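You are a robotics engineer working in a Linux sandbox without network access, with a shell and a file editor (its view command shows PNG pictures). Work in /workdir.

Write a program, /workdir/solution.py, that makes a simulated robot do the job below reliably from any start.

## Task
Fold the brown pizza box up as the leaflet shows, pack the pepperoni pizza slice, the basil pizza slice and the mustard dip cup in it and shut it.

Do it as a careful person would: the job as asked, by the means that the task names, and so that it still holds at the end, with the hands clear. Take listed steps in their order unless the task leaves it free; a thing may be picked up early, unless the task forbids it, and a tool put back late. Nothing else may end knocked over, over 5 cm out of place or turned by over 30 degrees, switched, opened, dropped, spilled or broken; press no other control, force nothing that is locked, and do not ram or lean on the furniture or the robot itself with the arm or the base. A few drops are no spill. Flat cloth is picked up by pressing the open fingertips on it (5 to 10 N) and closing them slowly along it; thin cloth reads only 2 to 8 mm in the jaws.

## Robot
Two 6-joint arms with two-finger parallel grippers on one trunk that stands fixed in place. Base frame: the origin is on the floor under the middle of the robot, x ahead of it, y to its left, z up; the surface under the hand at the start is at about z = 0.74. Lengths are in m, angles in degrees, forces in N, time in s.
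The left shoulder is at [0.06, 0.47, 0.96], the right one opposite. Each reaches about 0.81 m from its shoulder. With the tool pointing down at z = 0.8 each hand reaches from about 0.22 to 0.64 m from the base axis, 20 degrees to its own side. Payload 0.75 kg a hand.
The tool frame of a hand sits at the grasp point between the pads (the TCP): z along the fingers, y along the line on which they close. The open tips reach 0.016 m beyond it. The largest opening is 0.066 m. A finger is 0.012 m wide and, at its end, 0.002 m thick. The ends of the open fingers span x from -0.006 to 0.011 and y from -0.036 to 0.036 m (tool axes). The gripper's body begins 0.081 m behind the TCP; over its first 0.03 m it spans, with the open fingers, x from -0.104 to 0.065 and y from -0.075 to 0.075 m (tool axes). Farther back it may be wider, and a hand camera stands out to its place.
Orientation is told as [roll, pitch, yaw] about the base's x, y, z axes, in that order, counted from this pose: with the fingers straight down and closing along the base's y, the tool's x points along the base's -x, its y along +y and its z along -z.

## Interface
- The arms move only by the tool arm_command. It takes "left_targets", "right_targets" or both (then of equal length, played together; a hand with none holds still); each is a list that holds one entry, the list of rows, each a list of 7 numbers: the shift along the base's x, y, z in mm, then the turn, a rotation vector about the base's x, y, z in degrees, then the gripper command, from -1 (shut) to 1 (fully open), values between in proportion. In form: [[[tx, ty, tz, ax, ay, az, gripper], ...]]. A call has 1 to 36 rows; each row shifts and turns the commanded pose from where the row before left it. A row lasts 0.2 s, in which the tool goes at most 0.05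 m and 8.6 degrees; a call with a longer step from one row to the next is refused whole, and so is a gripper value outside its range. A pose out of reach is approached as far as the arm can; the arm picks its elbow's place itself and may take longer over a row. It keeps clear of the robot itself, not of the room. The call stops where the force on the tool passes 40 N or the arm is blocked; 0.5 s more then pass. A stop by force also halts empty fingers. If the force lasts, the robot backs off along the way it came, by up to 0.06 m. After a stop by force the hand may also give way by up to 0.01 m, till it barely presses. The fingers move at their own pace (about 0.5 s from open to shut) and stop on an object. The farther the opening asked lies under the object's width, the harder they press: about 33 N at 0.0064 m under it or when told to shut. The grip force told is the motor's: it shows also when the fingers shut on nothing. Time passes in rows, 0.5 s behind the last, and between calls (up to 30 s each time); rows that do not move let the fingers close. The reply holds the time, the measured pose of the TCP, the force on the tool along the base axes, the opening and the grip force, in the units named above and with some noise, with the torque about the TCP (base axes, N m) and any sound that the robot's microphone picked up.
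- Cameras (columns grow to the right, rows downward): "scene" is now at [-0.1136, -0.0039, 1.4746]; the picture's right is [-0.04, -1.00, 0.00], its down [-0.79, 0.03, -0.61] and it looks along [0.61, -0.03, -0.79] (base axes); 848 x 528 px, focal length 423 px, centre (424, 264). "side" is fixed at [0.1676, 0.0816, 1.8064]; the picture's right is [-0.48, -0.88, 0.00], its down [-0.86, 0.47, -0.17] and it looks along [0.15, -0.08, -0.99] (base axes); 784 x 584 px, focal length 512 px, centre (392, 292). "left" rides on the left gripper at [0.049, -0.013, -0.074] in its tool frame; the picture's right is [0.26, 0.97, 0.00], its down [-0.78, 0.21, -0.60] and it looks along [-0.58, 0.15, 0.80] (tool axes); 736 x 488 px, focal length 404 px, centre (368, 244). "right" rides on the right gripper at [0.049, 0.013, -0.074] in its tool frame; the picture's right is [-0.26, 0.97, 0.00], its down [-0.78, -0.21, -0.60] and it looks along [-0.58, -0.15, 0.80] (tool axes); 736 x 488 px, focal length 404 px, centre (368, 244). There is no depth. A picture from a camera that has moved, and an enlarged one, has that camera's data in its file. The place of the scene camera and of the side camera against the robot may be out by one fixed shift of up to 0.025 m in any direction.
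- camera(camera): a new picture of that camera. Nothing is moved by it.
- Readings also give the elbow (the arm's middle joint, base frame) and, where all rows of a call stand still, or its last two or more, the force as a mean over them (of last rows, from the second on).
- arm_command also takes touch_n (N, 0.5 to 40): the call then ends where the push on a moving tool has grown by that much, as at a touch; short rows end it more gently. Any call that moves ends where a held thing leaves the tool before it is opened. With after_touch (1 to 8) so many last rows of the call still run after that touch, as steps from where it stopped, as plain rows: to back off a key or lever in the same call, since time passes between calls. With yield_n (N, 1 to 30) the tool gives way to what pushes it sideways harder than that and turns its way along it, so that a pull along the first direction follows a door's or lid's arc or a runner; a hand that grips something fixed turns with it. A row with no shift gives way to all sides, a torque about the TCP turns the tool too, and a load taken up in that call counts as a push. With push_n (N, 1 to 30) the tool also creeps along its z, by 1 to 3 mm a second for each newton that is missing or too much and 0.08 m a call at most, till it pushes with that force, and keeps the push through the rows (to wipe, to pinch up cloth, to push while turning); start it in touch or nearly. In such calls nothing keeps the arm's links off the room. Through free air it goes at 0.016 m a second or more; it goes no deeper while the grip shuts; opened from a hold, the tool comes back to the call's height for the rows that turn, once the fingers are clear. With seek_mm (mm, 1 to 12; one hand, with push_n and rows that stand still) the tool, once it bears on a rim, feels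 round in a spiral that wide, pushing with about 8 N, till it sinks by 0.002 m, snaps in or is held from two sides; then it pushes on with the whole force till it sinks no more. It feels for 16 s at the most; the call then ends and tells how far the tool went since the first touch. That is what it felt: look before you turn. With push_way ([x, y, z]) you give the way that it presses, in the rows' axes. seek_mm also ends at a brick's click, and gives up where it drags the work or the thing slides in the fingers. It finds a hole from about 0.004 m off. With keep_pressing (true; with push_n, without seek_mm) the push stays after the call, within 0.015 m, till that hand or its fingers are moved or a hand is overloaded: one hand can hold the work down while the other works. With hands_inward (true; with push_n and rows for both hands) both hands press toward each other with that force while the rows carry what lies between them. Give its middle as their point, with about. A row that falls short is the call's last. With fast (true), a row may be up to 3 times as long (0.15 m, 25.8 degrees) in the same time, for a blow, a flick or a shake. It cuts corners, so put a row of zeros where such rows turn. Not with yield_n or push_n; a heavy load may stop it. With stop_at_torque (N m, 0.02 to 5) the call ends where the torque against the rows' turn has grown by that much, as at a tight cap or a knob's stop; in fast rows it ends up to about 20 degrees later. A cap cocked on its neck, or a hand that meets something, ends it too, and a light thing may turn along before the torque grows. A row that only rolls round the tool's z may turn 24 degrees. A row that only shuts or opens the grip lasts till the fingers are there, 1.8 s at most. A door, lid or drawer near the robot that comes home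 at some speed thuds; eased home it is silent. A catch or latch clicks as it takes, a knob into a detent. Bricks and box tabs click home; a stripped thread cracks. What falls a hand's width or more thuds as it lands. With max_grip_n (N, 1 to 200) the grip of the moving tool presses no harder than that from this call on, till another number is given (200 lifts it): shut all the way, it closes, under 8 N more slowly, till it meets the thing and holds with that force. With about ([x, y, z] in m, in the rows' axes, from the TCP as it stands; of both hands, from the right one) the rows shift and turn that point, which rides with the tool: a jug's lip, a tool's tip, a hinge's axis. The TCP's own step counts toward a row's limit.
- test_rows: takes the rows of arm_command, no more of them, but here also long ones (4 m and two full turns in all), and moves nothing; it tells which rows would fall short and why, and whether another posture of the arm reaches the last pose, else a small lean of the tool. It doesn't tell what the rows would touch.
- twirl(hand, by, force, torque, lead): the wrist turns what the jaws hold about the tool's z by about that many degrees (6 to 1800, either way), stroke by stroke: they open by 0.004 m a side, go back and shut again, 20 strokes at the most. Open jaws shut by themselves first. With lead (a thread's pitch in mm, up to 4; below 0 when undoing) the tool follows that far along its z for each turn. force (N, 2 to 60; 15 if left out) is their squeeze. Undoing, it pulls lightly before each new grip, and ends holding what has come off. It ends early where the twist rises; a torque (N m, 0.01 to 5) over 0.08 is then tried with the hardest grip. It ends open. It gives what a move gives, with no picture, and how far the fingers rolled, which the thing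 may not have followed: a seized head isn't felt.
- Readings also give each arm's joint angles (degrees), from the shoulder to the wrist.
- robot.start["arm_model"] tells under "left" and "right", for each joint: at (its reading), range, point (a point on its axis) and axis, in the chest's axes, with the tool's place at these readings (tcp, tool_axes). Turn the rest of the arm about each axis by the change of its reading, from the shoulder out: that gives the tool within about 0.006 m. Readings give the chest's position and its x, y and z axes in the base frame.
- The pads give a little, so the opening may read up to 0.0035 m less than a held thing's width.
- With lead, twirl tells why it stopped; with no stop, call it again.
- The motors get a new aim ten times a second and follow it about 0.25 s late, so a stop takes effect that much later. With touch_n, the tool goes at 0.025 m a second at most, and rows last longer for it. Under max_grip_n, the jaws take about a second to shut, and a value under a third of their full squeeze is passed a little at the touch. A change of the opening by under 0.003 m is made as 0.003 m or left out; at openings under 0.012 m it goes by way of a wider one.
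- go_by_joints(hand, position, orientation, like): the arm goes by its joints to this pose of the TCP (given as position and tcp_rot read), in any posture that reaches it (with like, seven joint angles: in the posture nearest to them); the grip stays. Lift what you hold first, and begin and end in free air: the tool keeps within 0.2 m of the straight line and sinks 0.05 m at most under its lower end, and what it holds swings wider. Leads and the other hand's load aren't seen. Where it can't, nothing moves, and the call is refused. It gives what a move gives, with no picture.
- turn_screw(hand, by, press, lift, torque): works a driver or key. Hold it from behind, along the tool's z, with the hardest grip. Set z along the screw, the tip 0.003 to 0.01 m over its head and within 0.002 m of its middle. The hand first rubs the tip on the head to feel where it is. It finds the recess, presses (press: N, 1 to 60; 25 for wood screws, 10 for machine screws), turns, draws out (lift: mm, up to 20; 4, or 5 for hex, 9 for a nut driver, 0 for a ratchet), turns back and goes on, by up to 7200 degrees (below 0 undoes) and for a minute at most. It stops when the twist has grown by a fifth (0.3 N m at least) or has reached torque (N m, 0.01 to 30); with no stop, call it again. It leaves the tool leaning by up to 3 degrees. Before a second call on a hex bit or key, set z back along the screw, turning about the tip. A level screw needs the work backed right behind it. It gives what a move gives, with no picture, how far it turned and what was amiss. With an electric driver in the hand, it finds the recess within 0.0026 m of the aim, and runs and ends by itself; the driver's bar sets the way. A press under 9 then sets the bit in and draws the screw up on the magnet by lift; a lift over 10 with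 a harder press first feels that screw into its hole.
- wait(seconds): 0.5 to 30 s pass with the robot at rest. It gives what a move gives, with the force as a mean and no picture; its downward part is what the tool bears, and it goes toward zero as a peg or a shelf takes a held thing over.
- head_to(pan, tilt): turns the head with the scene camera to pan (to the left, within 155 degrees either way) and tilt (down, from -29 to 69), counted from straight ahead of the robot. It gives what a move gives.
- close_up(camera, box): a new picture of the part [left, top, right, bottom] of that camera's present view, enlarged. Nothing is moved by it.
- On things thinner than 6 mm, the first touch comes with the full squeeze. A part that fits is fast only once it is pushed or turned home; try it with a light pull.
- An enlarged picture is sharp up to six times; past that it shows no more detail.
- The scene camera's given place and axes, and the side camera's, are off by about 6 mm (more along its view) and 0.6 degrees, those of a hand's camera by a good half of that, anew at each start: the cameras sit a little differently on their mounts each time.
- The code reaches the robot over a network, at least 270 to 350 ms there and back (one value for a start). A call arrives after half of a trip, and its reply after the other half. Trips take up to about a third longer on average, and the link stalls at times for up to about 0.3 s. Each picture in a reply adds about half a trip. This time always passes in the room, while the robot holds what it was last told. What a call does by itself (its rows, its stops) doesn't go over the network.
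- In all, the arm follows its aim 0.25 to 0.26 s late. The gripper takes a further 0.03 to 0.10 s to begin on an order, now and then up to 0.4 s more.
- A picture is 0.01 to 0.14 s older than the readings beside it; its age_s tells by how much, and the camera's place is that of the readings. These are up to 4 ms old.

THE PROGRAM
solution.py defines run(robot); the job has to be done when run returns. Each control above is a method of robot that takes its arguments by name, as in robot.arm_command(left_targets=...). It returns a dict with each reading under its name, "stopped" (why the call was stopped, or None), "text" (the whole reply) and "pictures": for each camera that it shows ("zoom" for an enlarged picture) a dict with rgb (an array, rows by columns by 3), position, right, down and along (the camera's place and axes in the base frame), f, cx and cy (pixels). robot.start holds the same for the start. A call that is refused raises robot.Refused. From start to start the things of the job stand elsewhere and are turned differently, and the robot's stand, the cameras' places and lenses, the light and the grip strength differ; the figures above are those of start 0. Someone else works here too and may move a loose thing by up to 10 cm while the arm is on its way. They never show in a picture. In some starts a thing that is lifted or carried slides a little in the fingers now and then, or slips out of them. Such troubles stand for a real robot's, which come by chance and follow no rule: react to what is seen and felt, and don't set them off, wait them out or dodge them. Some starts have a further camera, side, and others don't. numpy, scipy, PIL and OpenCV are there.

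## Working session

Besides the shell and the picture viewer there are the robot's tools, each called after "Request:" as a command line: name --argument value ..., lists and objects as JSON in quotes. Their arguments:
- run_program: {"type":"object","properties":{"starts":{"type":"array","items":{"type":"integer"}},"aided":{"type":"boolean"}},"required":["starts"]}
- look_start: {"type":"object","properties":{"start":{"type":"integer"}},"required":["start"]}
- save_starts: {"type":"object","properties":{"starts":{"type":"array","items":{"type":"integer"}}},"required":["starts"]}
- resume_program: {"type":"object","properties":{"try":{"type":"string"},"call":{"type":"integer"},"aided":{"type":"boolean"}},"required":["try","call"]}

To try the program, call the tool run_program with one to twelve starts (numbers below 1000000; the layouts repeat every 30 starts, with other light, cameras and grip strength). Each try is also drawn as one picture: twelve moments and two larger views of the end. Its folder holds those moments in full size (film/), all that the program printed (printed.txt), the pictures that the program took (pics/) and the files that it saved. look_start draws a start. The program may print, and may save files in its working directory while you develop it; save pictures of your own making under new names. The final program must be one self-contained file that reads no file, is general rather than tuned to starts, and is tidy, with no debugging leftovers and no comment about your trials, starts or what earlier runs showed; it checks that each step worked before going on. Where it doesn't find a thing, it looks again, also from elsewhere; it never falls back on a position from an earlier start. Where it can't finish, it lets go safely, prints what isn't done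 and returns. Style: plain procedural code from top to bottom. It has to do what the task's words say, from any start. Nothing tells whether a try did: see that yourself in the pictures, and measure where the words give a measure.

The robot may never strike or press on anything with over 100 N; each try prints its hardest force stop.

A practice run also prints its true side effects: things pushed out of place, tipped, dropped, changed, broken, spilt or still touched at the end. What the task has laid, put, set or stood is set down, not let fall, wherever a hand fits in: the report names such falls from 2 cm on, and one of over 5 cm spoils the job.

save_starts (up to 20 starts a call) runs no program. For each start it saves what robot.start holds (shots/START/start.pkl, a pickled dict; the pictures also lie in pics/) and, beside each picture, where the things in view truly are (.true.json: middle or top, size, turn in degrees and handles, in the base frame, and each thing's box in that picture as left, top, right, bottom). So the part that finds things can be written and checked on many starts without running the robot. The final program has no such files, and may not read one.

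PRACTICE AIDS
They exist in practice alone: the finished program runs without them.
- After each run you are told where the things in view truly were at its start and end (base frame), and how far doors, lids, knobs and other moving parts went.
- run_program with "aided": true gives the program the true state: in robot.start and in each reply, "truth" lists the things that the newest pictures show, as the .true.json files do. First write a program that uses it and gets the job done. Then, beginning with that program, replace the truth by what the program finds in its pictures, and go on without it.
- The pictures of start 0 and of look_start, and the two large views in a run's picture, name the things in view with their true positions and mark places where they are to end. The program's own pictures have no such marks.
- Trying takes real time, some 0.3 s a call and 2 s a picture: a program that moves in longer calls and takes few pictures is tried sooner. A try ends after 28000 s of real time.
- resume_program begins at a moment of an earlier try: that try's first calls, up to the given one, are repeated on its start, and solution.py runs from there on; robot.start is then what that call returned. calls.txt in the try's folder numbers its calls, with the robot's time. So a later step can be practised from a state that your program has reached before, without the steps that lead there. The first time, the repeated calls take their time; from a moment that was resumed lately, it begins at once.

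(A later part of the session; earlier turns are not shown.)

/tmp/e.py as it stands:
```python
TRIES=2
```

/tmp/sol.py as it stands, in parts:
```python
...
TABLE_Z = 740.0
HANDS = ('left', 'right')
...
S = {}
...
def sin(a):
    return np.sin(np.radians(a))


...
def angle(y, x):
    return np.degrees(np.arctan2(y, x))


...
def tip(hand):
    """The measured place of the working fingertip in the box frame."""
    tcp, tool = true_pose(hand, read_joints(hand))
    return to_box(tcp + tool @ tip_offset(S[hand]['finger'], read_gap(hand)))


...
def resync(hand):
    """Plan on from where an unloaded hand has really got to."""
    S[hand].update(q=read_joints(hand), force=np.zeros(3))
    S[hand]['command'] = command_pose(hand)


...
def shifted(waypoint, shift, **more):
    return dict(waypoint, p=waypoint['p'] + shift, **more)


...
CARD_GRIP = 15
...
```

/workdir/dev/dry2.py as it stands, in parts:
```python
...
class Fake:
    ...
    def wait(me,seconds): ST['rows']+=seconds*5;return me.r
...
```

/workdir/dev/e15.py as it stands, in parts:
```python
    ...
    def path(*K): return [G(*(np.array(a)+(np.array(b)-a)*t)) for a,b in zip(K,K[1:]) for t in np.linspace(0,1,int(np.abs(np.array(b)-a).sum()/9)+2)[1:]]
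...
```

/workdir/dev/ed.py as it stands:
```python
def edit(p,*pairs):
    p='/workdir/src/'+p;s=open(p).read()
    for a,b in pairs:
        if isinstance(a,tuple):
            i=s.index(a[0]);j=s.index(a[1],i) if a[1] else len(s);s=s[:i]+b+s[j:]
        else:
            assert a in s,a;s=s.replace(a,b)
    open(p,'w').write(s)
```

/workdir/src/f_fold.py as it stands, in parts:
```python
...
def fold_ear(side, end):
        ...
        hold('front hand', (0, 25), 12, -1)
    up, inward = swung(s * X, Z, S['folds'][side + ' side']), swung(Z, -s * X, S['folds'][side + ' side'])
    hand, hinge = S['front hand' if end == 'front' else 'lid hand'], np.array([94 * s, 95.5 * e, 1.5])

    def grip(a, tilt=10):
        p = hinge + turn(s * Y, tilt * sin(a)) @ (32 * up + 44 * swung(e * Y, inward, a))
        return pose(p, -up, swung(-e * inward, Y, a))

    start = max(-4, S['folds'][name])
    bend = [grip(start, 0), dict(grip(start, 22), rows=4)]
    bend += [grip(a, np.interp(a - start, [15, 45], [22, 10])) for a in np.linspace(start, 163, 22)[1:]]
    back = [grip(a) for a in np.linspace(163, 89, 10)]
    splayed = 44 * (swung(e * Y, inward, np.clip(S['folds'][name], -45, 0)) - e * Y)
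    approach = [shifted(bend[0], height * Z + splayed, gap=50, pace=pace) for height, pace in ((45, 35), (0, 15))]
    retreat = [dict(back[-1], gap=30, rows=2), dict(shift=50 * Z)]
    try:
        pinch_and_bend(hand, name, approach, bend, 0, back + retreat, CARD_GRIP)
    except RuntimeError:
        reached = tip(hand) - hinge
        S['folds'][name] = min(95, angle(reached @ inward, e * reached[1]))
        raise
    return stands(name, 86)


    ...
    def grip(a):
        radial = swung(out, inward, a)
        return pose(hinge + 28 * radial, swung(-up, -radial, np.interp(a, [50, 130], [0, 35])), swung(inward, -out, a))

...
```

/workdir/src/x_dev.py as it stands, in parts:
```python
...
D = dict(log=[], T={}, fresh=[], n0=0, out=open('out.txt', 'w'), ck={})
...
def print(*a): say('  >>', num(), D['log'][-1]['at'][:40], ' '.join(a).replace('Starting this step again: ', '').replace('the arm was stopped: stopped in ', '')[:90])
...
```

```bash
cd /workdir && ./o; python dev/tr.py 93 163 188 270 rs,rfe,ls,lfe,lbe,rbe | grep pinch_and
```

```text
== 093_start163
4 far front ear ok #195 458s (347 100 2) err(0 -0) 0.4 | seen ffe=86 | true ls=88 lfe=87
5 near front ear ok #214 521s (372 71 0) err(-0 -1) 0.1 | seen nfe=86 | true rs=80 rfe=87
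6 far back ear ok #233 580s (373 20 -0) err(-0 -0) -0.3 | seen fbe=83 | true lbe=85
7 near back ear ok #245 620s (372 20 -0) err(-1 -1) -0.3 | seen nbe=86 | true rs=85 rbe=86
END #245 620.1
189 pinch_and_bend:1140  l(98 141 32) lag(1 2 -1) F(3 -3 -1) g51 r(3 -26 3) lag(3 -1 -2) F(2 1 15) g66 rs=90 rfe=-24 ls=95 lfe=-32 lbe=-41 rbe=-24
190 pinch_and_bend:1141  l(99 138 36) lag(2 -1 2) F(1 -0 0) g2 r(3 -26 3) lag(3 -1 -2) F(1 0 15) g66 rs=90 rfe=-24 ls=88 lfe=-4 lbe=-41 rbe=-24
191 pinch_and_bend:1142  l(84 56 36) lag(1 3 1) F(-5 5 5) g2 r(3 -26 3) lag(3 -1 -2) F(-1 -0 15) g66 rs=90 rfe=-24 ls=88 lfe=164 lbe=-41 rbe=-24
192 pinch_and_bend:1147  l(57 94 91) lag(0 -2 -1) F(-1 -1 -2) g30 r(3 -26 3) lag(3 -1 -2) F(-0 -1 16) g66 rs=90 rfe=-24 ls=88 lfe=87 lbe=-41 rbe=-24
208 pinch_and_bend:1140  l(-98 140 34) lag(-0 1 1) F(-1 2 -0) g51 r(2 -24 3) lag(2 1 -2) F(-1 -2 16) g66 rs=90 rfe=-24 ls=88 lfe=87 lbe=-41 rbe=-24
209 pinch_and_bend:1141  l(-99 141 31) lag(-1 2 -2) F(-1 -1 1) g6 r(2 -24 3) lag(2 1 -2) F(-0 -1 16) g66 rs=90 rfe=-8 ls=88 lfe=87 lbe=-41 rbe=-24
210 pinch_and_bend:1142  l(-79 54 31) lag(2 1 0) F(2 -3 -3) g2 r(2 -24 3) lag(2 1 -2) F(-1 -2 16) g66 rs=90 rfe=161 ls=88 lfe=87 lbe=-41 rbe=-24
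211 pinch_and_bend:1147  l(-57 96 91) lag(0 0 -0) F(0 -0 -2) g30 r(2 -23 3) lag(2 2 -2) F(0 -1 14) g66 rs=80 rfe=87 ls=88 lfe=87 lbe=-41 rbe=-24
227 pinch_and_bend:1140  l(-1 24 5) lag(-1 -1 -0) F(-0 1 15) g66 r(98 -140 31) lag(1 -1 -3) F(5 3 -2) g49 rs=80 rfe=87 ls=88 lfe=86 lbe=-29
228 pinch_and_bend:1141  l(-1 24 5) lag(-1 -1 -0) F(-1 0 15) g66 r(96 -141 33) lag(-2 -1 -0) F(4 4 0) g3 rs=80 rfe=87 ls=89 lfe=86 lbe=-2
229 pinch_and_bend:1142  l(-1 24 5) lag(-1 -1 -0) F(-0 -1 15) g66 r(80 -53 35) lag(-4 0 1) F(-4 -5 -4) g2 rs=80 rfe=87 ls=87 lfe=86 lbe=160 rbe=-24
230 pinch_and_bend:1147  l(-0 24 5) lag(-0 -1 -0) F(-1 1 14) g66 r(55 -95 91) lag(-2 1 -0) F(1 1 -2) g30 rs=80 rfe=87 ls=87 lfe=86 lbe=85 rbe=-24
239 pinch_and_bend:1140  l(0 23 5) lag(1 -2 -0) F(-0 -2 14) g66 r(-102 -137 34) lag(-4 2 1) F(-1 -2 1) g51 rs=80 rfe=87 ls=87 lfe=86 lbe=85 rbe=-24
240 pinch_and_bend:1141  l(0 23 5) lag(1 -2 -0) F(-0 -1 13) g66 r(-99 -140 32) lag(-1 -0 -1) F(-1 1 -1) g8 rs=84 rfe=87 ls=87 lfe=86 lbe=85 rbe=-4
241 pinch_and_bend:1142  l(0 24 5) lag(1 -1 -0) F(1 -2 13) g66 r(-82 -56 33) lag(2 -2 -2) F(1 -1 3) g2 rs=90 rfe=87 ls=87 lfe=86 lbe=85 rbe=162
242 pinch_and_bend:1147  l(1 23 5) lag(1 -2 -0) F(0 -1 14) g66 r(-56 -96 91) lag(1 1 -1) F(1 1 -2) g30 rs=85 rfe=87 ls=87 lfe=86 lbe=85 rbe=86
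```

```bash
cd /workdir && python - <<'E'
import sys; sys.path.insert(0,'dev')
from ed import edit
edit('f_fold.py',
('''    def grip(a, tilt=10):
''','''    def grip(a, tilt=8):
'''),
('''[22, 10])) for''','''[22, 8])) for'''),
('''    back = [grip(a) for a in np.linspace(163, 89, 10)]
''','''    back = [grip(a) for a in np.linspace(163, 88, 10)] + [dict(grip(88, -1), rows=3)]
'''))
E
cat > /tmp/inj.py <<'E'
TRIES=3
_pb=pinch_and_bend; _n=[0]
def pinch_and_bend(hand,name,approach,bend,*a):
    if name=='near front ear' and not _n[0]:
        _n[0]=1
        bend=bend[:2]+[shifted(w,(-14*Z+9*X)*max(0,sin(x))) for w,x in zip(bend[2:],np.linspace(4,163,21))]
    return _pb(hand,name,approach,bend,*a)
E
./mkr 89 163 4 8 /tmp/inj.py
```

```text
try 089_start163 call 183
```

Request:
resume_program --try "089_start163" --call 183 --aided true

```text
start 163: the program ran to its end; ended at 728 s after 102 calls; force stops 0; side effects: none; picture: runs/094_start163/film.png
truly, at the start (base frame, m): brown pizza box middle [0.481, -0.008, 0.741], turned -167.0 degrees; pepperoni pizza slice middle [0.355, 0.39, 0.75], turned 34.0 degrees; brown pizza box inside top [0.482, -0.01, 0.743], turned -167.0 degrees; basil pizza slice middle [0.66, 0.299, 0.75], turned 169.0 degrees; mustard dip cup middle [0.438, -0.439, 0.754], turned -78.0 degrees; brown pizza box right side middle [0.366, -0.035, 0.741], turned to 0.0 degrees (shut 90.0, open 0.0); brown pizza box right back ear middle [0.394, -0.154, 0.741], turned to 0.0 degrees (shut 90.0, open 0.0); brown pizza box right front ear middle [0.338, 0.087, 0.741], turned to -0.0 degrees (shut 90.0, open 0.0); brown pizza box back wall middle [0.509, -0.128, 0.741], turned to -0.0 degrees (shut 90.0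, open 0.0); brown pizza box inner wall middle [0.441, 0.165, 0.741], turned to 0.0 degrees (shut 90.0, open 0.0); brown pizza box right lid wing middle [0.432, -0.271, 0.741], turned to 0.0 degrees (shut 90.0, open 0.0); brown pizza box wall top middle [0.447, 0.139, 0.741], turned to -0.0 degrees (shut 90.0, open 0.0); brown pizza box front wall middle [0.453, 0.112, 0.741], turned to -0.0 degrees (shut 90.0, open 0.0); brown pizza box lid middle [0.536, -0.243, 0.741], turned to 0.0 degrees (shut 90.0, open 0.0); brown pizza box left side middle [0.596, 0.019, 0.741], turned to 0.0 degrees (shut 90.0, open 0.0); brown pizza box left front ear middle [0.568, 0.141, 0.741], turned to -0.0 degrees (shut 90.0, open 0.0)
truly, at the end (base frame, m): brown pizza box middle [0.372, 0.021, 0.741], turned -180.0 degrees; pepperoni pizza slice middle [0.355, 0.39, 0.75], turned 34.0 degrees; brown pizza box inside top [0.372, 0.02, 0.743], turned -180.0 degrees; basil pizza slice middle [0.566, 0.38, 0.75], turned 169.0 degrees; mustard dip cup middle [0.462, 0.504, 0.754], turned -79.0 degrees; brown pizza box lid flap middle [0.372, -0.334, 0.742], turned to 0.0 degrees (shut 90.0, open 0.0); brown pizza box lid middle [0.372, -0.22, 0.741], turned to 0.0 degrees (shut 90.0, open 0.0); brown pizza box right lid wing middle [0.264, -0.224, 0.742], turned to 0.0 degrees (shut 90.0, open 0.0); brown pizza box left lid wing middle [0.48, -0.223, 0.742], turned to 0.0 degrees (shut 90.0, open 0.0); brown pizza box wall top middle [0.371, 0.117, 0.79], turned to 89.4 degrees (shut 90.0, open 0.0)
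truly, parts that move: brown pizza box right side turns from 90 (shut) to 0 (open) degrees: 0 at the start, 0 to 90.5 on the way, 90.4 at the end; brown pizza box right back ear turns from 90 (shut) to 0 (open) degrees: 0 at the start, -24.5 to 162.5 on the way, 85.7 at the end; brown pizza box right front ear turns from 90 (shut) to 0 (open) degrees: -0 at the start, -24.5 to 161.1 on the way, 89.6 at the end; brown pizza box back wall turns from 90 (shut) to 0 (open) degrees: -0 at the start, -0 to 0.1 on the way, 0 at the end; brown pizza box inner wall turns from 90 (shut) to 0 (open) degrees: 0 at the start, -1.2 to 102.7 on the way, 89.7 at the end; brown pizza box right lid wing turns from 90 (shut) to 0 (open) degrees: 0 at the start, 0 to 0 on the way, 0 at the end; brown pizza box wall top turns from 90 (shut) to 0 (open) degrees: -0 at the start, -0 to 98.4 on the way, 89.4 at the end; brown pizza box front wall turns from 90 (shut) to 0 (open) degrees: -0 at the start, -0 to 90.5 on the way, 89.4 at the end
```

```bash
cd /workdir && ./o; python dev/tr.py 94 163 188 270 rs,rfe,ls,lfe,lbe,rbe | grep pinch_and | cut -d' ' -f1,2,4-6,10,12-14,18-
```

```text
== 094_start163
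4 far front ear ok #195 458s (346 99 3) err(-1 -0) -0.4 | seen ffe=89 | true ls=92 lfe=87
5 near front ear ok #214 521s (374 70 -0) err(0 0) -0.5 | seen nfe=86 | true rs=85 rfe=85
6 far back ear ok #233 582s (373 21 -0) err(0 -0) -0.2 | seen fbe=85 | true ls=88 lbe=86
7 near back ear ok #245 623s (373 22 -0) err(-0 -0) -0.2 | seen nbe=86 | true rbe=86
   TXT #278 lock_front:1246 heard: click, click
8 fold and lock the  ok #285 727s (369 20 0) err(-1 0) 0.1 | seen fw=90 wt=90 iw=90 | true rs=90 rfe=90 iw=90 wt=89 fw=89 ls=90 lfe=90
END #285 727.3
189 pinch_and_bend:1140 l(99 141 32) F(3 -1) g49 r(3 -1 -2) F(1 1 15) g66 rs=90 rfe=-24 ls=95 lfe=-31 lbe=-41 rbe=-24
190 pinch_and_bend:1141 l(99 138 36) F(1 0) g2 r(3 -1 -2) F(0 1 15) g66 rs=90 rfe=-24 ls=88 lfe=-4 lbe=-41 rbe=-24
191 pinch_and_bend:1142 l(83 56 36) F(-6 5) g2 r(3 -1 -2) F(1 -1 14) g66 rs=90 rfe=-24 ls=88 lfe=164 lbe=-41 rbe=-24
192 pinch_and_bend:1147 l(49 95 83) F(1 -3) g30 r(3 -1 -2) F(-1 -0 15) g66 rs=90 rfe=-24 ls=92 lfe=87 lbe=-41 rbe=-24
208 pinch_and_bend:1140 l(-97 140 34) F(-2 1) g51 r(1 2 -2) F(-1 -2 16) g66 rs=90 rfe=-24 ls=92 lfe=87 lbe=-41 rbe=-24
209 pinch_and_bend:1141 l(-98 139 34) F(1 -2) g6 r(1 2 -2) F(-1 -2 16) g66 rs=90 rfe=-7 ls=92 lfe=87 lbe=-41 rbe=-24
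210 pinch_and_bend:1142 l(-75 55 32) F(4 -1) g2 r(6 -1 -2) F(-3 -4 18) g66 rs=88 rfe=161 ls=92 lfe=87 lbe=-41 rbe=-24
211 pinch_and_bend:1147 l(-50 97 83) F(0 -2) g30 r(3 1 -2) F(-2 -4 16) g66 rs=85 rfe=85 ls=92 lfe=87 lbe=-41 rbe=-24
227 pinch_and_bend:1140 l(-1 25 5) F(-1 13) g66 r(98 -1 -3) F(5 4 -2) g49 rs=85 rfe=85 ls=92 lfe=86 lbe=-31
228 pinch_and_bend:1141 l(-1 25 5) F(-1 14) g66 r(98 1 4) F(1 0 0) g4 rs=85 rfe=85 ls=90 lfe=86 lbe=-7
229 pinch_and_bend:1142 l(-1 25 5) F(1 12) g66 r(83 -1 4) F(-5 -6 -1) g2 rs=85 rfe=85 ls=86 lfe=86 lbe=162 rbe=-24
230 pinch_and_bend:1147 l(-1 25 5) F(-0 13) g66 r(49 0 -0) F(1 -0 -2) g30 rs=85 rfe=85 ls=88 lfe=86 lbe=86 rbe=-24
239 pinch_and_bend:1140 l(0 23 5) F(-1 15) g66 r(-101 3 1) F(-2 -3 0) g51 rs=85 rfe=85 ls=88 lfe=86 lbe=86 rbe=-24
240 pinch_and_bend:1141 l(0 23 5) F(-0 15) g66 r(-98 -1 -1) F(1 1 -2) g8 rs=85 rfe=85 ls=88 lfe=86 lbe=86 rbe=-4
241 pinch_and_bend:1142 l(0 23 5) F(-0 14) g66 r(-82 -2 -1) F(-0 -0 3) g2 rs=89 rfe=85 ls=88 lfe=86 lbe=86 rbe=162
242 pinch_and_bend:1147 l(0 23 5) F(-1 15) g66 r(-51 1 -1) F(0 0 -3) g30 rs=86 rfe=85 ls=88 lfe=86 lbe=86 rbe=86
```

```bash
cd /workdir && cat > /tmp/inj.py <<'E'
TRIES=3
_r=restore
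def restore(robot,blob):
    _r(robot,blob); S['folds']['near front ear']=95; S['origin']=np.array([376,66,TABLE_Z]); S['yaw']=-1; D['n0']=212
    S['reply']=robot.wait(seconds=0.5)
    for h in HANDS: resync(h)
E
./mkr 92 163 5 8 /tmp/inj.py
```

```text
try 092_start163 call 195
```

Request:
resume_program --try "092_start163" --call 212 --aided true

```text
start 163: the program ran to its end; ended at 631 s after 37 calls; force stops 0; side effects: none; picture: runs/095_start163/film.png
truly, at the start (base frame, m): brown pizza box middle [0.481, -0.008, 0.741], turned -167.0 degrees; pepperoni pizza slice middle [0.355, 0.39, 0.75], turned 34.0 degrees; brown pizza box inside top [0.482, -0.01, 0.743], turned -167.0 degrees; basil pizza slice middle [0.66, 0.299, 0.75], turned 169.0 degrees; mustard dip cup middle [0.438, -0.439, 0.754], turned -78.0 degrees; brown pizza box right side middle [0.366, -0.035, 0.741], turned to 0.0 degrees (shut 90.0, open 0.0); brown pizza box right back ear middle [0.394, -0.154, 0.741], turned to 0.0 degrees (shut 90.0, open 0.0); brown pizza box right front ear middle [0.338, 0.087, 0.741], turned to -0.0 degrees (shut 90.0, open 0.0); brown pizza box back wall middle [0.509, -0.128, 0.741], turned to -0.0 degrees (shut 90.0, open 0.0); brown pizza box inner wall middle [0.441, 0.165, 0.741], turned to 0.0 degrees (shut 90.0, open 0.0); brown pizza box right lid wing middle [0.432, -0.271, 0.741], turned to 0.0 degrees (shut 90.0, open 0.0); brown pizza box wall top middle [0.447, 0.139, 0.741], turned to -0.0 degrees (shut 90.0, open 0.0); brown pizza box front wall middle [0.453, 0.112, 0.741], turned to -0.0 degrees (shut 90.0, open 0.0); brown pizza box lid middle [0.536, -0.243, 0.741], turned to 0.0 degrees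 (shut 90.0, open 0.0); brown pizza box left side middle [0.596, 0.019, 0.741], turned to 0.0 degrees (shut 90.0, open 0.0); brown pizza box left front ear middle [0.568, 0.141, 0.741], turned to -0.0 degrees (shut 90.0, open 0.0)
truly, at the end (base frame, m): brown pizza box middle [0.371, 0.071, 0.741], turned -179.0 degrees; pepperoni pizza slice middle [0.355, 0.39, 0.75], turned 34.0 degrees; brown pizza box inside top [0.371, 0.07, 0.743], turned -179.0 degrees; basil pizza slice middle [0.566, 0.38, 0.75], turned 169.0 degrees; mustard dip cup middle [0.462, 0.504, 0.754], turned -79.0 degrees; brown pizza box lid flap middle [0.376, -0.283, 0.742], turned to 0.0 degrees (shut 90.0, open 0.0); brown pizza box inner wall middle [0.369, 0.249, 0.742], turned to -0.0 degrees (shut 90.0, open 0.0); brown pizza box wall top middle [0.369, 0.222, 0.742], turned to 0.3 degrees (shut 90.0, open 0.0); brown pizza box front wall middle [0.369, 0.195, 0.742], turned to 0.2 degrees (shut 90.0, open 0.0); brown pizza box right front ear middle [0.307, 0.164, 0.763], turned to 94.0 degrees (shut 90.0, open 0.0); brown pizza box left front ear middle [0.435, 0.17, 0.766], turned to 86.6 degrees (shut 90.0, open 0.0); brown pizza box lid middle [0.375, -0.17, 0.741], turned to -0.0 degrees (shut 90.0, open 0.0); brown pizza box right lid wing middle [0.266, -0.175, 0.742], turned to 0.0 degrees (shut 90.0, open 0.0); brown pizza box left lid wing middle [0.483, -0.172, 0.742], turned to 0.0 degrees (shut 90.0, open 0.0)
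truly, parts that move: brown pizza box right side turns from 90 (shut) to 0 (open) degrees: 0 at the start, 0 to 94.5 on the way, 94.4 at the end; brown pizza box right back ear turns from 90 (shut) to 0 (open) degrees: 0 at the start, -24.5 to 0 on the way, -24.5 at the end; brown pizza box right front ear turns from 90 (shut) to 0 (open) degrees: -0 at the start, -24.5 to 94.1 on the way, 94 at the end; brown pizza box back wall turns from 90 (shut) to 0 (open) degrees: -0 at the start, -0 to 0.1 on the way, 0 at the end; brown pizza box inner wall turns from 90 (shut) to 0 (open) degrees: 0 at the start, 0 to 0 on the way, -0 at the end; brown pizza box right lid wing turns from 90 (shut) to 0 (open) degrees: 0 at the start, 0 to 0 on the way, 0 at the end; brown pizza box wall top turns from 90 (shut) to 0 (open) degrees: -0 at the start, -0 to 0.3 on the way, 0.3 at the end; brown pizza box front wall turns from 90 (shut) to 0 (open) degrees: -0 at the start, -0 to 0.2 on the way, 0.2 at the end
```

```bash
cd /workdir && ./o
```

```text
== 095_start163
5 near front ear FAIL #226 557s (371 71 -1) err(-1 -0) 0.2 | seen nfe=86 | true rs=94 rfe=94
  >> #234 pinch_and_bend:1142<fold_ear:1183<try_to row 24 (left hand): the arm was blocked; the commanded pose is now the measured one.
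5 near front ear FAIL #236 591s (371 72 -1) err(-5 4) -1.8 | seen nfe=95 | true 
5 near front ear FAIL #249 630s (369 70 1) err(-0 0) -0.2 | seen nfe=86 | true 
END #249 630.2
```

```bash
cd /workdir && python dev/tr.py 95 163 212 249 rs,rfe | grep pinch_and; python - <<'E'
import sys;sys.path.insert(0,'/workdir/dev')
from ld import *
import inspect
print(inspect.getsource(card_panels))
E
```

```text
def card_panels():
    """For each panel of the flat blank: its parent, hinge point, outward direction and outline."""
    def whole(*half):
        return [*half, *[(-x, y) for x, y in half[::-1]]]

    panels = {
        'floor': (None, (0, 0), X, whole((94, -99), (94, 99))),
        'front wall': ('floor', (0, 99), Y, whole((95.3, 99), (95.3, 147))),
        'wall top': ('front wall', (0, 147), Y, whole((91, 147), (91, 153.7))),
        'inner wall': ('wall top', (0, 153.7), Y,
                       whole((91, 153.7), (88.5, 199.7), (69, 199.7), (67, 203), (37, 203), (35, 199.7))),
        'back wall': ('floor', (0, -99), -Y, whole((94, -147), (94, -99))),
        'lid': ('back wall', (0, -147), -Y, whole((90, -335), (90, -147))),
        'flap': ('lid', (0, -335), -Y, whole((73, -374.5), (84.5, -335))),
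    }
    for name, s in (('near', -1), ('far', 1)):
        for part, parent, hinge, out, corners in (
                ('side', 'floor', (94, 0), s * X, [(94, -96), (142, -96), (142, 96), (94, 96)]),
                ('front ear', name + ' side', (0, 95.5), Y,
                 [(97.3, 96), (140, 96), (140, 135.5), (130, 155.5), (97.3, 155.5)]),
                ('back ear', name + ' side', (0, -95.5), -Y,
                 [(97.3, -151), (130, -151), (140, -131.5), (140, -96), (97.3, -96)]),
                ('wing', 'lid', (89.5, 0), s * X, [(90, -328), (129, -313), (129, -197), (120, -180),
                                                   (110, -167), (103, -160), (96, -155.5), (90, -154)])):
            panels[f'{name} {part}'] = (parent, (s * hinge[0], hinge[1]), out, [(s * x, y) for x, y in corners[::s]])
    return panels
Traceback (most recent call last):
  File "/workdir/dev/tr.py", line 12, in <module>
    f,q,F=l['tips'][h];S[h]['finger']=f;t=tip(h)
          ~~~~~~~~~^^^
KeyError: 'left'
```

```bash
cd /workdir && python dev/tr.py 95 163 214 249 rs,rfe | grep pinch_and
```

```text
219 pinch_and_bend:1140  l(-52 90 32) lag(-2 -1 -3) F(0 -1 2) g50 r(2 -25 3) lag(2 0 -2) F(-4 -5 19) g66 rs=94 rfe=94
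220 pinch_and_bend:1141  l(-49 94 37) lag(2 2 2) F(0 1 0) g2 r(2 -25 3) lag(2 0 -2) F(-1 -3 17) g66 rs=94 rfe=94
221 pinch_and_bend:1142  l(-82 53 37) lag(1 -0 3) F(-1 -1 0) g1 r(2 -25 3) lag(2 -0 -1) F(-2 -3 7) g66 rs=94 rfe=94
222 pinch_and_bend:1142  l(-82 52 37) lag(1 -2 3) F(2 -2 -1) g1 r(2 -25 3) lag(2 -0 -2) F(-1 0 15) g66 rs=94 rfe=94
223 pinch_and_bend:1147  l(-50 98 81) lag(0 1 -2) F(-0 1 -3) g30 r(-2 -21 3) lag(-2 4 -2) F(0 3 14) g66 rs=94 rfe=94
232 pinch_and_bend:1140  l(-50 100 33) lag(0 1 -1) F(1 -1 2) g50 r(0 -24 3) lag(0 1 -2) F(-2 -3 15) g66 rs=94 rfe=94
233 pinch_and_bend:1141  l(-52 95 36) lag(-2 -3 2) F(2 -3 -0) g3 r(-0 -23 3) lag(-0 2 -1) F(-0 0 14) g66 rs=94 rfe=94
234 pinch_and_bend:1142  l(-54 88 36) lag(29 34 2) F(-0 1 2) g14 r(6 -28 3) lag(6 -3 -1) F(-3 -3 6) g66 rs=94 rfe=94
242 pinch_and_bend:1140  l(-53 94 39) lag(-2 2 4) F(1 -0 1) g52 r(3 -24 3) lag(3 1 -2) F(-2 -2 14) g66 rs=94 rfe=94
243 pinch_and_bend:1141  l(-47 92 35) lag(4 0 1) F(-2 4 2) g6 r(3 -24 3) lag(3 1 -2) F(-1 -2 16) g66 rs=94 rfe=94
244 pinch_and_bend:1142  l(-72 56 37) lag(11 2 2) F(-0 -1 0) g0 r(3 -26 3) lag(3 -1 -2) F(-2 -2 6) g66 rs=94 rfe=94
245 pinch_and_bend:1142  l(-83 55 32) lag(0 2 -2) F(1 -2 -1) g0 r(3 -26 3) lag(3 -1 -2) F(4 2 16) g66 rs=94 rfe=94
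246 pinch_and_bend:1147  l(-51 97 82) lag(-1 0 -2) F(-1 -1 -2) g30 r(-2 -22 3) lag(-2 3 -2) F(1 3 12) g66 rs=94 rfe=94
```

```bash
cd /workdir && python - <<'E'
import sys; sys.path.insert(0,'dev')
from ed import edit
edit('f_fold.py',
('''    def grip(a, tilt=8):
''','''    def grip(a, tilt=9):
'''),
('''    start = max(-4, S['folds'][name])
    bend = [grip(start, 0), dict(grip(start, 22), rows=4)]
    bend += [grip(a, np.interp(a - start, [15, 45], [22, 8])) for a in np.linspace(start, 163, 22)[1:]]
''','''    start = max(-4, S['folds'][name])
    bend = [grip(start, 0)] + [grip(a) for a in np.linspace(start, 163, 22)[1:]]
'''),
('''    try:
        pinch_and_bend(hand, name, approach, bend, 0, back + retreat, CARD_GRIP)
    except RuntimeError:
        reached = tip(hand) - hinge
        S['folds'][name] = min(95, angle(reached @ inward, e * reached[1]))
        raise
''','''    pinch_and_bend(hand, name, approach, bend, 0, back + retreat, CARD_GRIP)
'''))
E
sed -n '/^def fold_ear/,/^def crease_front/p' src/f_fold.py; ./mk /tmp/e.py
```

```text
def fold_ear(side, end):
    """Turn an ear of a side wall in across the box, tipping the wall out so that the ear clears the floor's slots."""
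    name, s, e = f'{side} {end} ear', SIDES[side], 1 if end == 'front' else -1
    S['loose'] = ()
    if end == 'front':
        bring(*(station(side) if side == 'far' else (372, 70)))
        hold('lid hand', (0, -25), 12)
    else:
        bring(*HOME)
        hold('front hand', (0, 25), 12, -1)
    up, inward = swung(s * X, Z, S['folds'][side + ' side']), swung(Z, -s * X, S['folds'][side + ' side'])
    hand, hinge = S['front hand' if end == 'front' else 'lid hand'], np.array([94 * s, 95.5 * e, 1.5])

    def grip(a, tilt=9):
        p = hinge + turn(s * Y, tilt * sin(a)) @ (32 * up + 44 * swung(e * Y, inward, a))
        return pose(p, -up, swung(-e * inward, Y, a))

    start = max(-4, S['folds'][name])
    bend = [grip(start, 0)] + [grip(a) for a in np.linspace(start, 163, 22)[1:]]
    back = [grip(a) for a in np.linspace(163, 88, 10)] + [dict(grip(88, -1), rows=3)]
    splayed = 44 * (swung(e * Y, inward, np.clip(S['folds'][name], -45, 0)) - e * Y)
    approach = [shifted(bend[0], height * Z + splayed, gap=50, pace=pace) for height, pace in ((45, 35), (0, 15))]
    retreat = [dict(back[-1], gap=30, rows=2), dict(shift=50 * Z)]
    pinch_and_bend(hand, name, approach, bend, 0, back + retreat, CARD_GRIP)
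    return stands(name, 86)


def crease_front(hand):
```

Request:
run_program --starts '[163,240,241,244,246,248]' --aided true

```text
start 163: the program ran to its end; ended at 1154 s after 440 calls; force stops 0; side effects: none; picture: runs/096_start163/film.png
truly, at the start (base frame, m): brown pizza box middle [0.481, -0.008, 0.741], turned -167.0 degrees; pepperoni pizza slice middle [0.355, 0.39, 0.75], turned 34.0 degrees; brown pizza box inside top [0.482, -0.01, 0.743], turned -167.0 degrees; basil pizza slice middle [0.66, 0.299, 0.75], turned 169.0 degrees; mustard dip cup middle [0.438, -0.439, 0.754], turned -78.0 degrees; brown pizza box right side middle [0.366, -0.035, 0.741], turned to 0.0 degrees (shut 90.0, open 0.0); brown pizza box right back ear middle [0.394, -0.154, 0.741], turned to 0.0 degrees (shut 90.0, open 0.0); brown pizza box right front ear middle [0.338, 0.087, 0.741], turned to -0.0 degrees (shut 90.0, open 0.0); brown pizza box back wall middle [0.509, -0.128, 0.741], turned to -0.0 degrees (shut 90.0, open 0.0); brown pizza box inner wall middle [0.441, 0.165, 0.741], turned to 0.0 degrees (shut 90.0, open 0.0); brown pizza box right lid wing middle [0.432, -0.271, 0.741], turned to 0.0 degrees (shut 90.0, open 0.0); brown pizza box wall top middle [0.447, 0.139, 0.741], turned to -0.0 degrees (shut 90.0, open 0.0); brown pizza box front wall middle [0.453, 0.112, 0.741], turned to -0.0 degrees (shut 90.0, open 0.0); brown pizza box lid middle [0.536, -0.243, 0.741], turned to 0.0 degrees (shut 90.0, open 0.0); brown pizza box left side middle [0.596, 0.019, 0.741], turned to 0.0 degrees (shut 90.0, open 0.0); brown pizza box left front ear middle [0.568, 0.141, 0.741], turned to -0.0 degrees (shut 90.0, open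 0.0)
truly, at the end (base frame, m): brown pizza box middle [0.376, 0.024, 0.741], turned -179.0 degrees; pepperoni pizza slice middle [0.411, 0.05, 0.753], turned 90.0 degrees; brown pizza box inside top [0.376, 0.023, 0.743], turned -179.0 degrees; basil pizza slice middle [0.346, 0.052, 0.753], turned 90.0 degrees; mustard dip cup middle [0.377, -0.031, 0.757], turned -78.0 degrees; brown pizza box wall top middle [0.375, 0.12, 0.79], turned to 89.0 degrees (shut 90.0, open 0.0)
truly, parts that move: brown pizza box right side turns from 90 (shut) to 0 (open) degrees: 0 at the start, 0 to 151.5 on the way, 89.9 at the end; brown pizza box right back ear turns from 90 (shut) to 0 (open) degrees: 0 at the start, -48.2 to 162.4 on the way, 89.6 at the end; brown pizza box right front ear turns from 90 (shut) to 0 (open) degrees: -0 at the start, -48.3 to 162.6 on the way, 89.6 at the end; brown pizza box back wall turns from 90 (shut) to 0 (open) degrees: -0 at the start, -0 to 90.5 on the way, 90 at the end; brown pizza box inner wall turns from 90 (shut) to 0 (open) degrees: 0 at the start, -0.9 to 100.9 on the way, 90.1 at the end; brown pizza box right lid wing turns from 90 (shut) to 0 (open) degrees: 0 at the start, 0 to 145.4 on the way, 87.8 at the end; brown pizza box wall top turns from 90 (shut) to 0 (open) degrees: -0 at the start, -0 to 97.8 on the way, 89 at the end; brown pizza box front wall turns from 90 (shut) to 0 (open) degrees: -0 at the start, -0 to 90.5 on the way, 89.4 at the end

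start 240: the program ran to its end; ended at 1155 s after 446 calls; force stops 0; side effects: none; picture: runs/096_start240/film.png
truly, at the start (base frame, m): brown pizza box middle [0.387, 0.065, 0.741], turned 176.0 degrees; pepperoni pizza slice middle [0.351, 0.388, 0.75], turned -86.0 degrees; brown pizza box inside top [0.386, 0.063, 0.743], turned 176.0 degrees; basil pizza slice middle [0.443, 0.413, 0.75], turned 85.0 degrees; mustard dip cup middle [0.506, -0.392, 0.754], turned 157.0 degrees; brown pizza box inner wall middle [0.4, 0.242, 0.741], turned to 0.0 degrees (shut 90.0, open 0.0); brown pizza box wall top middle [0.398, 0.215, 0.741], turned to -0.0 degrees (shut 90.0, open 0.0); brown pizza box front wall middle [0.396, 0.188, 0.741], turned to -0.0 degrees (shut 90.0, open 0.0); brown pizza box right front ear middle [0.279, 0.198, 0.741], turned to -0.0 degrees (shut 90.0, open 0.0); brown pizza box left front ear middle [0.514, 0.18, 0.741], turned to -0.0 degrees (shut 90.0, open 0.0); brown pizza box right back ear middle [0.26, -0.048, 0.741], turned to 0.0 degrees (shut 90.0, open 0.0); brown pizza box back wall middle [0.377, -0.058, 0.741], turned to -0.0 degrees (shut 90.0, open 0.0); brown pizza box right lid wing middle [0.26, -0.171, 0.741], turned to 0.0 degrees (shut 90.0, open 0.0); brown pizza box right side middle [0.269, 0.074, 0.741], turned to 0.0 degrees (shut 90.0, open 0.0); brown pizza box lid middle [0.368, -0.176, 0.741], turned to 0.0 degrees (shut 90.0, open 0.0); brown pizza box left side middle [0.504, 0.056, 0.741], turned to 0.0 degrees (shut 90.0, open 0.0)
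truly, at the end (base frame, m): brown pizza box middle [0.368, 0.018, 0.741], turned 180.0 degrees; pepperoni pizza slice middle [0.402, 0.044, 0.753], turned -90.0 degrees; brown pizza box inside top [0.368, 0.017, 0.743], turned 180.0 degrees; basil pizza slice middle [0.336, 0.043, 0.753], turned 90.0 degrees; mustard dip cup middle [0.369, -0.037, 0.757], turned 154.0 degrees; brown pizza box wall top middle [0.369, 0.114, 0.79], turned to 88.5 degrees (shut 90.0, open 0.0)
truly, parts that move: brown pizza box inner wall turns from 90 (shut) to 0 (open) degrees: 0 at the start, -1.5 to 97.8 on the way, 90.7 at the end; brown pizza box wall top turns from 90 (shut) to 0 (open) degrees: -0 at the start, -0 to 98.1 on the way, 88.5 at the end; brown pizza box front wall turns from 90 (shut) to 0 (open) degrees: -0 at the start, -0 to 90.6 on the way, 89.4 at the end; brown pizza box right front ear turns from 90 (shut) to 0 (open) degrees: -0 at the start, -56.5 to 162.7 on the way, 89.6 at the end; brown pizza box left front ear turns from 90 (shut) to 0 (open) degrees: -0 at the start, -68.3 to 162.9 on the way, 89.6 at the end; brown pizza box right back ear turns from 90 (shut) to 0 (open) degrees: 0 at the start, -56.4 to 162.6 on the way, 89.6 at the end; brown pizza box back wall turns from 90 (shut) to 0 (open) degrees: -0 at the start, -0 to 90.5 on the way, 89.9 at the end; brown pizza box right lid wing turns from 90 (shut) to 0 (open) degrees: 0 at the start, 0 to 145.4 on the way, 87.9 at the end

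start 241: the program ran to its end; ended at 1167 s after 450 calls; force stops 0; side effects: none; picture: runs/096_start241/film.png
truly, at the start (base frame, m): brown pizza box middle [0.459, 0.085, 0.741], turned 166.0 degrees; pepperoni pizza slice middle [0.437, 0.397, 0.75], turned -123.0 degrees; brown pizza box inside top [0.459, 0.083, 0.743], turned 166.0 degrees; basil pizza slice middle [0.594, 0.357, 0.75], turned -77.0 degrees; mustard dip cup middle [0.518, -0.459, 0.754], turned 115.0 degrees; brown pizza box right back ear middle [0.315, -0.006, 0.741], turned to 0.0 degrees (shut 90.0, open 0.0); brown pizza box back wall middle [0.429, -0.035, 0.741], turned to -0.0 degrees (shut 90.0, open 0.0); brown pizza box right lid wing middle [0.295, -0.126, 0.741], turned to 0.0 degrees (shut 90.0, open 0.0); brown pizza box lid middle [0.401, -0.149, 0.741], turned to 0.0 degrees (shut 90.0, open 0.0); brown pizza box right side middle [0.345, 0.114, 0.741], turned to 0.0 degrees (shut 90.0, open 0.0); brown pizza box right front ear middle [0.375, 0.235, 0.741], turned to -0.0 degrees (shut 90.0, open 0.0); brown pizza box left back ear middle [0.544, -0.063, 0.741], turned to 0.0 degrees (shut 90.0, open 0.0); brown pizza box left lid wing middle [0.505, -0.179, 0.741], turned to 0.0 degrees (shut 90.0, open 0.0); brown pizza box lid flap middle [0.373, -0.259, 0.741], turned to 0.0 degrees (shut 90.0, open 0.0); brown pizza box front wall middle [0.489, 0.204, 0.741], turned to -0.0 degrees (shut 90.0, open 0.0); brown pizza box wall top middle [0.496, 0.231, 0.741], turned to -0.0 degrees (shut 90.0, open 0.0)
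truly, at the end (base frame, m): brown pizza box middle [0.379, 0.012, 0.741], turned -179.0 degrees; pepperoni pizza slice middle [0.41, 0.038, 0.753], turned -89.0 degrees; basil pizza slice middle [0.342, 0.036, 0.753], turned -90.0 degrees; mustard dip cup middle [0.378, -0.045, 0.757], turned 117.0 degrees
truly, parts that move: brown pizza box right back ear turns from 90 (shut) to 0 (open) degrees: 0 at the start, -50.6 to 163 on the way, 89.6 at the end; brown pizza box back wall turns from 90 (shut) to 0 (open) degrees: -0 at the start, -0 to 90.5 on the way, 89.7 at the end; brown pizza box right lid wing turns from 90 (shut) to 0 (open) degrees: 0 at the start, 0 to 146.1 on the way, 87.8 at the end; brown pizza box lid turns from 90 (shut) to 0 (open) degrees: 0 at the start, 0 to 92.8 on the way, 92.8 at the end; brown pizza box right side turns from 90 (shut) to 0 (open) degrees: 0 at the start, 0 to 152.2 on the way, 90 at the end; brown pizza box right front ear turns from 90 (shut) to 0 (open) degrees: -0 at the start, -50.7 to 161.8 on the way, 89.6 at the end; brown pizza box left back ear turns from 90 (shut) to 0 (open) degrees: 0 at the start, -70.3 to 163.7 on the way, 89.6 at the end; brown pizza box left lid wing turns from 90 (shut) to 0 (open) degrees: 0 at the start, -0.4 to 146.3 on the way, 87.8 at the end

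start 244: the program ran to its end; ended at 1263 s after 502 calls; force stops 0; side effects: none; picture: runs/096_start244/film.png
truly, at the start (base frame, m): brown pizza box middle [0.427, 0.039, 0.741], turned 173.0 degrees; pepperoni pizza slice middle [0.607, 0.314, 0.75], turned -76.0 degrees; brown pizza box inside top [0.427, 0.037, 0.743], turned 173.0 degrees; basil pizza slice middle [0.484, 0.37, 0.75], turned 163.0 degrees; mustard dip cup middle [0.521, -0.404, 0.754], turned 120.0 degrees; brown pizza box right back ear middle [0.295, -0.069, 0.741], turned to 0.0 degrees (shut 90.0, open 0.0); brown pizza box back wall middle [0.412, -0.084, 0.741], turned to -0.0 degrees (shut 90.0, open 0.0); brown pizza box right lid wing middle [0.29, -0.191, 0.741], turned to 0.0 degrees (shut 90.0, open 0.0); brown pizza box right side middle [0.31, 0.053, 0.741], turned to 0.0 degrees (shut 90.0, open 0.0); brown pizza box lid middle [0.398, -0.201, 0.741], turned to 0.0 degrees (shut 90.0, open 0.0); brown pizza box left back ear middle [0.529, -0.098, 0.741], turned to 0.0 degrees (shut 90.0, open 0.0); brown pizza box left lid wing middle [0.505, -0.217, 0.741], turned to 0.0 degrees (shut 90.0, open 0.0); brown pizza box right front ear middle [0.325, 0.177, 0.741], turned to -0.0 degrees (shut 90.0, open 0.0); brown pizza box left side middle [0.544, 0.024, 0.741], turned to 0.0 degrees (shut 90.0, open 0.0); brown pizza box inner wall middle [0.448, 0.215, 0.741], turned to 0.0 degrees (shut 90.0, open 0.0); brown pizza box wall top middle [0.445, 0.188, 0.741], turned to -0.0 degrees (shut 90.0, open 0.0)
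truly, at the end (base frame, m): brown pizza box middle [0.374, 0.013, 0.741], turned -179.0 degrees; pepperoni pizza slice middle [0.407, 0.038, 0.753], turned -89.0 degrees; basil pizza slice middle [0.34, 0.035, 0.753], turned 91.0 degrees; mustard dip cup middle [0.376, -0.044, 0.757], turned 120.0 degrees; brown pizza box wall top middle [0.372, 0.109, 0.789], turned to 90.8 degrees (shut 90.0, open 0.0)
truly, parts that move: brown pizza box right back ear turns from 90 (shut) to 0 (open) degrees: 0 at the start, -53 to 162.1 on the way, 89.8 at the end; brown pizza box back wall turns from 90 (shut) to 0 (open) degrees: -0 at the start, -0 to 90.5 on the way, 90.3 at the end; brown pizza box right lid wing turns from 90 (shut) to 0 (open) degrees: 0 at the start, -0.2 to 147.1 on the way, 87.8 at the end; brown pizza box right side turns from 90 (shut) to 0 (open) degrees: 0 at the start, 0 to 152.9 on the way, 90 at the end; brown pizza box lid turns from 90 (shut) to 0 (open) degrees: 0 at the start, 0 to 92.1 on the way, 92.1 at the end; brown pizza box left back ear turns from 90 (shut) to 0 (open) degrees: 0 at the start, -67.5 to 161.2 on the way, 89.8 at the end; brown pizza box left lid wing turns from 90 (shut) to 0 (open) degrees: 0 at the start, 0 to 146.8 on the way, 87.9 at the end; brown pizza box right front ear turns from 90 (shut) to 0 (open) degrees: -0 at the start, -53 to 162.8 on the way, 89.6 at the end

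start 246: the program ran to its end; ended at 1216 s after 491 calls; force stops 1, the hardest at 40 N; side effects: none; picture: runs/096_start246/film.png
truly, at the start (base frame, m): brown pizza box middle [0.437, -0.044, 0.741], turned 16.0 degrees; pepperoni pizza slice middle [0.331, 0.443, 0.75], turned -89.0 degrees; brown pizza box inside top [0.436, -0.042, 0.743], turned 16.0 degrees; basil pizza slice middle [0.584, 0.386, 0.75], turned 105.0 degrees; mustard dip cup middle [0.44, -0.454, 0.754], turned 173.0 degrees; brown pizza box left side middle [0.323, -0.075, 0.741], turned to 0.0 degrees (shut 90.0, open 0.0); brown pizza box left front ear middle [0.357, -0.196, 0.741], turned to -0.0 degrees (shut 90.0, open 0.0); brown pizza box front wall middle [0.47, -0.162, 0.741], turned to -0.0 degrees (shut 90.0, open 0.0); brown pizza box left back ear middle [0.29, 0.043, 0.741], turned to 0.0 degrees (shut 90.0, open 0.0); brown pizza box left lid wing middle [0.267, 0.163, 0.741], turned to 0.0 degrees (shut 90.0, open 0.0); brown pizza box wall top middle [0.477, -0.189, 0.741], turned to -0.0 degrees (shut 90.0, open 0.0); brown pizza box lid middle [0.372, 0.189, 0.741], turned to 0.0 degrees (shut 90.0, open 0.0); brown pizza box back wall middle [0.404, 0.075, 0.741], turned to -0.0 degrees (shut 90.0, open 0.0); brown pizza box inner wall middle [0.484, -0.215, 0.741], turned to 0.0 degrees (shut 90.0, open 0.0); brown pizza box lid flap middle [0.342, 0.298, 0.741], turned to 0.0 degrees (shut 90.0, open 0.0); brown pizza box right side middle [0.551, -0.012, 0.741], turned to 0.0 degrees (shut 90.0, open 0.0)
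truly, at the end (base frame, m): brown pizza box middle [0.367, -0.006, 0.741], turned 2.0 degrees; pepperoni pizza slice middle [0.4, -0.028, 0.753], turned -89.0 degrees; brown pizza box inside top [0.367, -0.004, 0.743], turned 2.0 degrees; basil pizza slice middle [0.332, -0.033, 0.753], turned 91.0 degrees; mustard dip cup middle [0.365, 0.051, 0.757], turned 173.0 degrees
truly, parts that move: brown pizza box left side turns from 90 (shut) to 0 (open) degrees: 0 at the start, 0 to 150.9 on the way, 90.4 at the end; brown pizza box left front ear turns from 90 (shut) to 0 (open) degrees: -0 at the start, -45.9 to 163.1 on the way, 89.6 at the end; brown pizza box front wall turns from 90 (shut) to 0 (open) degrees: -0 at the start, -0 to 90.5 on the way, 89.4 at the end; brown pizza box left back ear turns from 90 (shut) to 0 (open) degrees: 0 at the start, -45.8 to 162.9 on the way, 89.6 at the end; brown pizza box left lid wing turns from 90 (shut) to 0 (open) degrees: 0 at the start, 0 to 147.7 on the way, 88 at the end; brown pizza box wall top turns from 90 (shut) to 0 (open) degrees: -0 at the start, -0 to 98.3 on the way, 90.3 at the end; brown pizza box lid turns from 90 (shut) to 0 (open) degrees: 0 at the start, 0 to 93.5 on the way, 93.5 at the end; brown pizza box back wall turns from 90 (shut) to 0 (open) degrees: -0 at the start, -0 to 90.5 on the way, 89.8 at the end

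start 248: the program ran to its end; ended at 1098 s after 440 calls; force stops 0; side effects: none; picture: runs/096_start248/film.png
truly, at the start (base frame, m): brown pizza box middle [0.383, 0.021, 0.741], turned 171.0 degrees; pepperoni pizza slice middle [0.36, 0.416, 0.75], turned 42.0 degrees; brown pizza box inside top [0.382, 0.019, 0.743], turned 171.0 degrees; basil pizza slice middle [0.578, 0.314, 0.75], turned 153.0 degrees; mustard dip cup middle [0.405, -0.421, 0.754], turned 79.0 degrees; brown pizza box back wall middle [0.363, -0.101, 0.741], turned to -0.0 degrees (shut 90.0, open 0.0); brown pizza box right back ear middle [0.247, -0.082, 0.741], turned to 0.0 degrees (shut 90.0, open 0.0); brown pizza box inner wall middle [0.41, 0.196, 0.741], turned to 0.0 degrees (shut 90.0, open 0.0); brown pizza box wall top middle [0.406, 0.169, 0.741], turned to -0.0 degrees (shut 90.0, open 0.0); brown pizza box right side middle [0.266, 0.039, 0.741], turned to 0.0 degrees (shut 90.0, open 0.0); brown pizza box front wall middle [0.402, 0.142, 0.741], turned to -0.0 degrees (shut 90.0, open 0.0); brown pizza box right front ear middle [0.285, 0.162, 0.741], turned to -0.0 degrees (shut 90.0, open 0.0); brown pizza box left back ear middle [0.48, -0.119, 0.741], turned to 0.0 degrees (shut 90.0, open 0.0); brown pizza box left side middle [0.499, 0.002, 0.741], turned to 0.0 degrees (shut 90.0, open 0.0); brown pizza box lid middle [0.345, -0.218, 0.741], turned to 0.0 degrees (shut 90.0, open 0.0); brown pizza box right lid wing middle [0.238, -0.204, 0.741], turned to 0.0 degrees (shut 90.0, open 0.0)
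truly, at the end (base frame, m): brown pizza box middle [0.372, 0.017, 0.741], turned -178.0 degrees; pepperoni pizza slice middle [0.404, 0.045, 0.753], turned 92.0 degrees; brown pizza box inside top [0.372, 0.016, 0.743], turned -178.0 degrees; basil pizza slice middle [0.338, 0.042, 0.753], turned 92.0 degrees; mustard dip cup middle [0.372, -0.033, 0.757], turned 82.0 degrees; brown pizza box wall top middle [0.369, 0.113, 0.79], turned to 89.1 degrees (shut 90.0, open 0.0)
truly, parts that move: brown pizza box back wall turns from 90 (shut) to 0 (open) degrees: -0 at the start, -0 to 90.5 on the way, 89.5 at the end; brown pizza box right back ear turns from 90 (shut) to 0 (open) degrees: 0 at the start, -64 to 162.1 on the way, 89.6 at the end; brown pizza box inner wall turns from 90 (shut) to 0 (open) degrees: 0 at the start, -1.1 to 100.7 on the way, 90 at the end; brown pizza box wall top turns from 90 (shut) to 0 (open) degrees: -0 at the start, -0.4 to 98.4 on the way, 89.1 at the end; brown pizza box right side turns from 90 (shut) to 0 (open) degrees: 0 at the start, 0 to 156.2 on the way, 90.3 at the end; brown pizza box front wall turns from 90 (shut) to 0 (open) degrees: -0 at the start, -0 to 90.5 on the way, 89.4 at the end; brown pizza box right front ear turns from 90 (shut) to 0 (open) degrees: -0 at the start, -64 to 161.6 on the way, 89.6 at the end; brown pizza box left back ear turns from 90 (shut) to 0 (open) degrees: 0 at the start, -71 to 160.6 on the way, 89.6 at the end
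```

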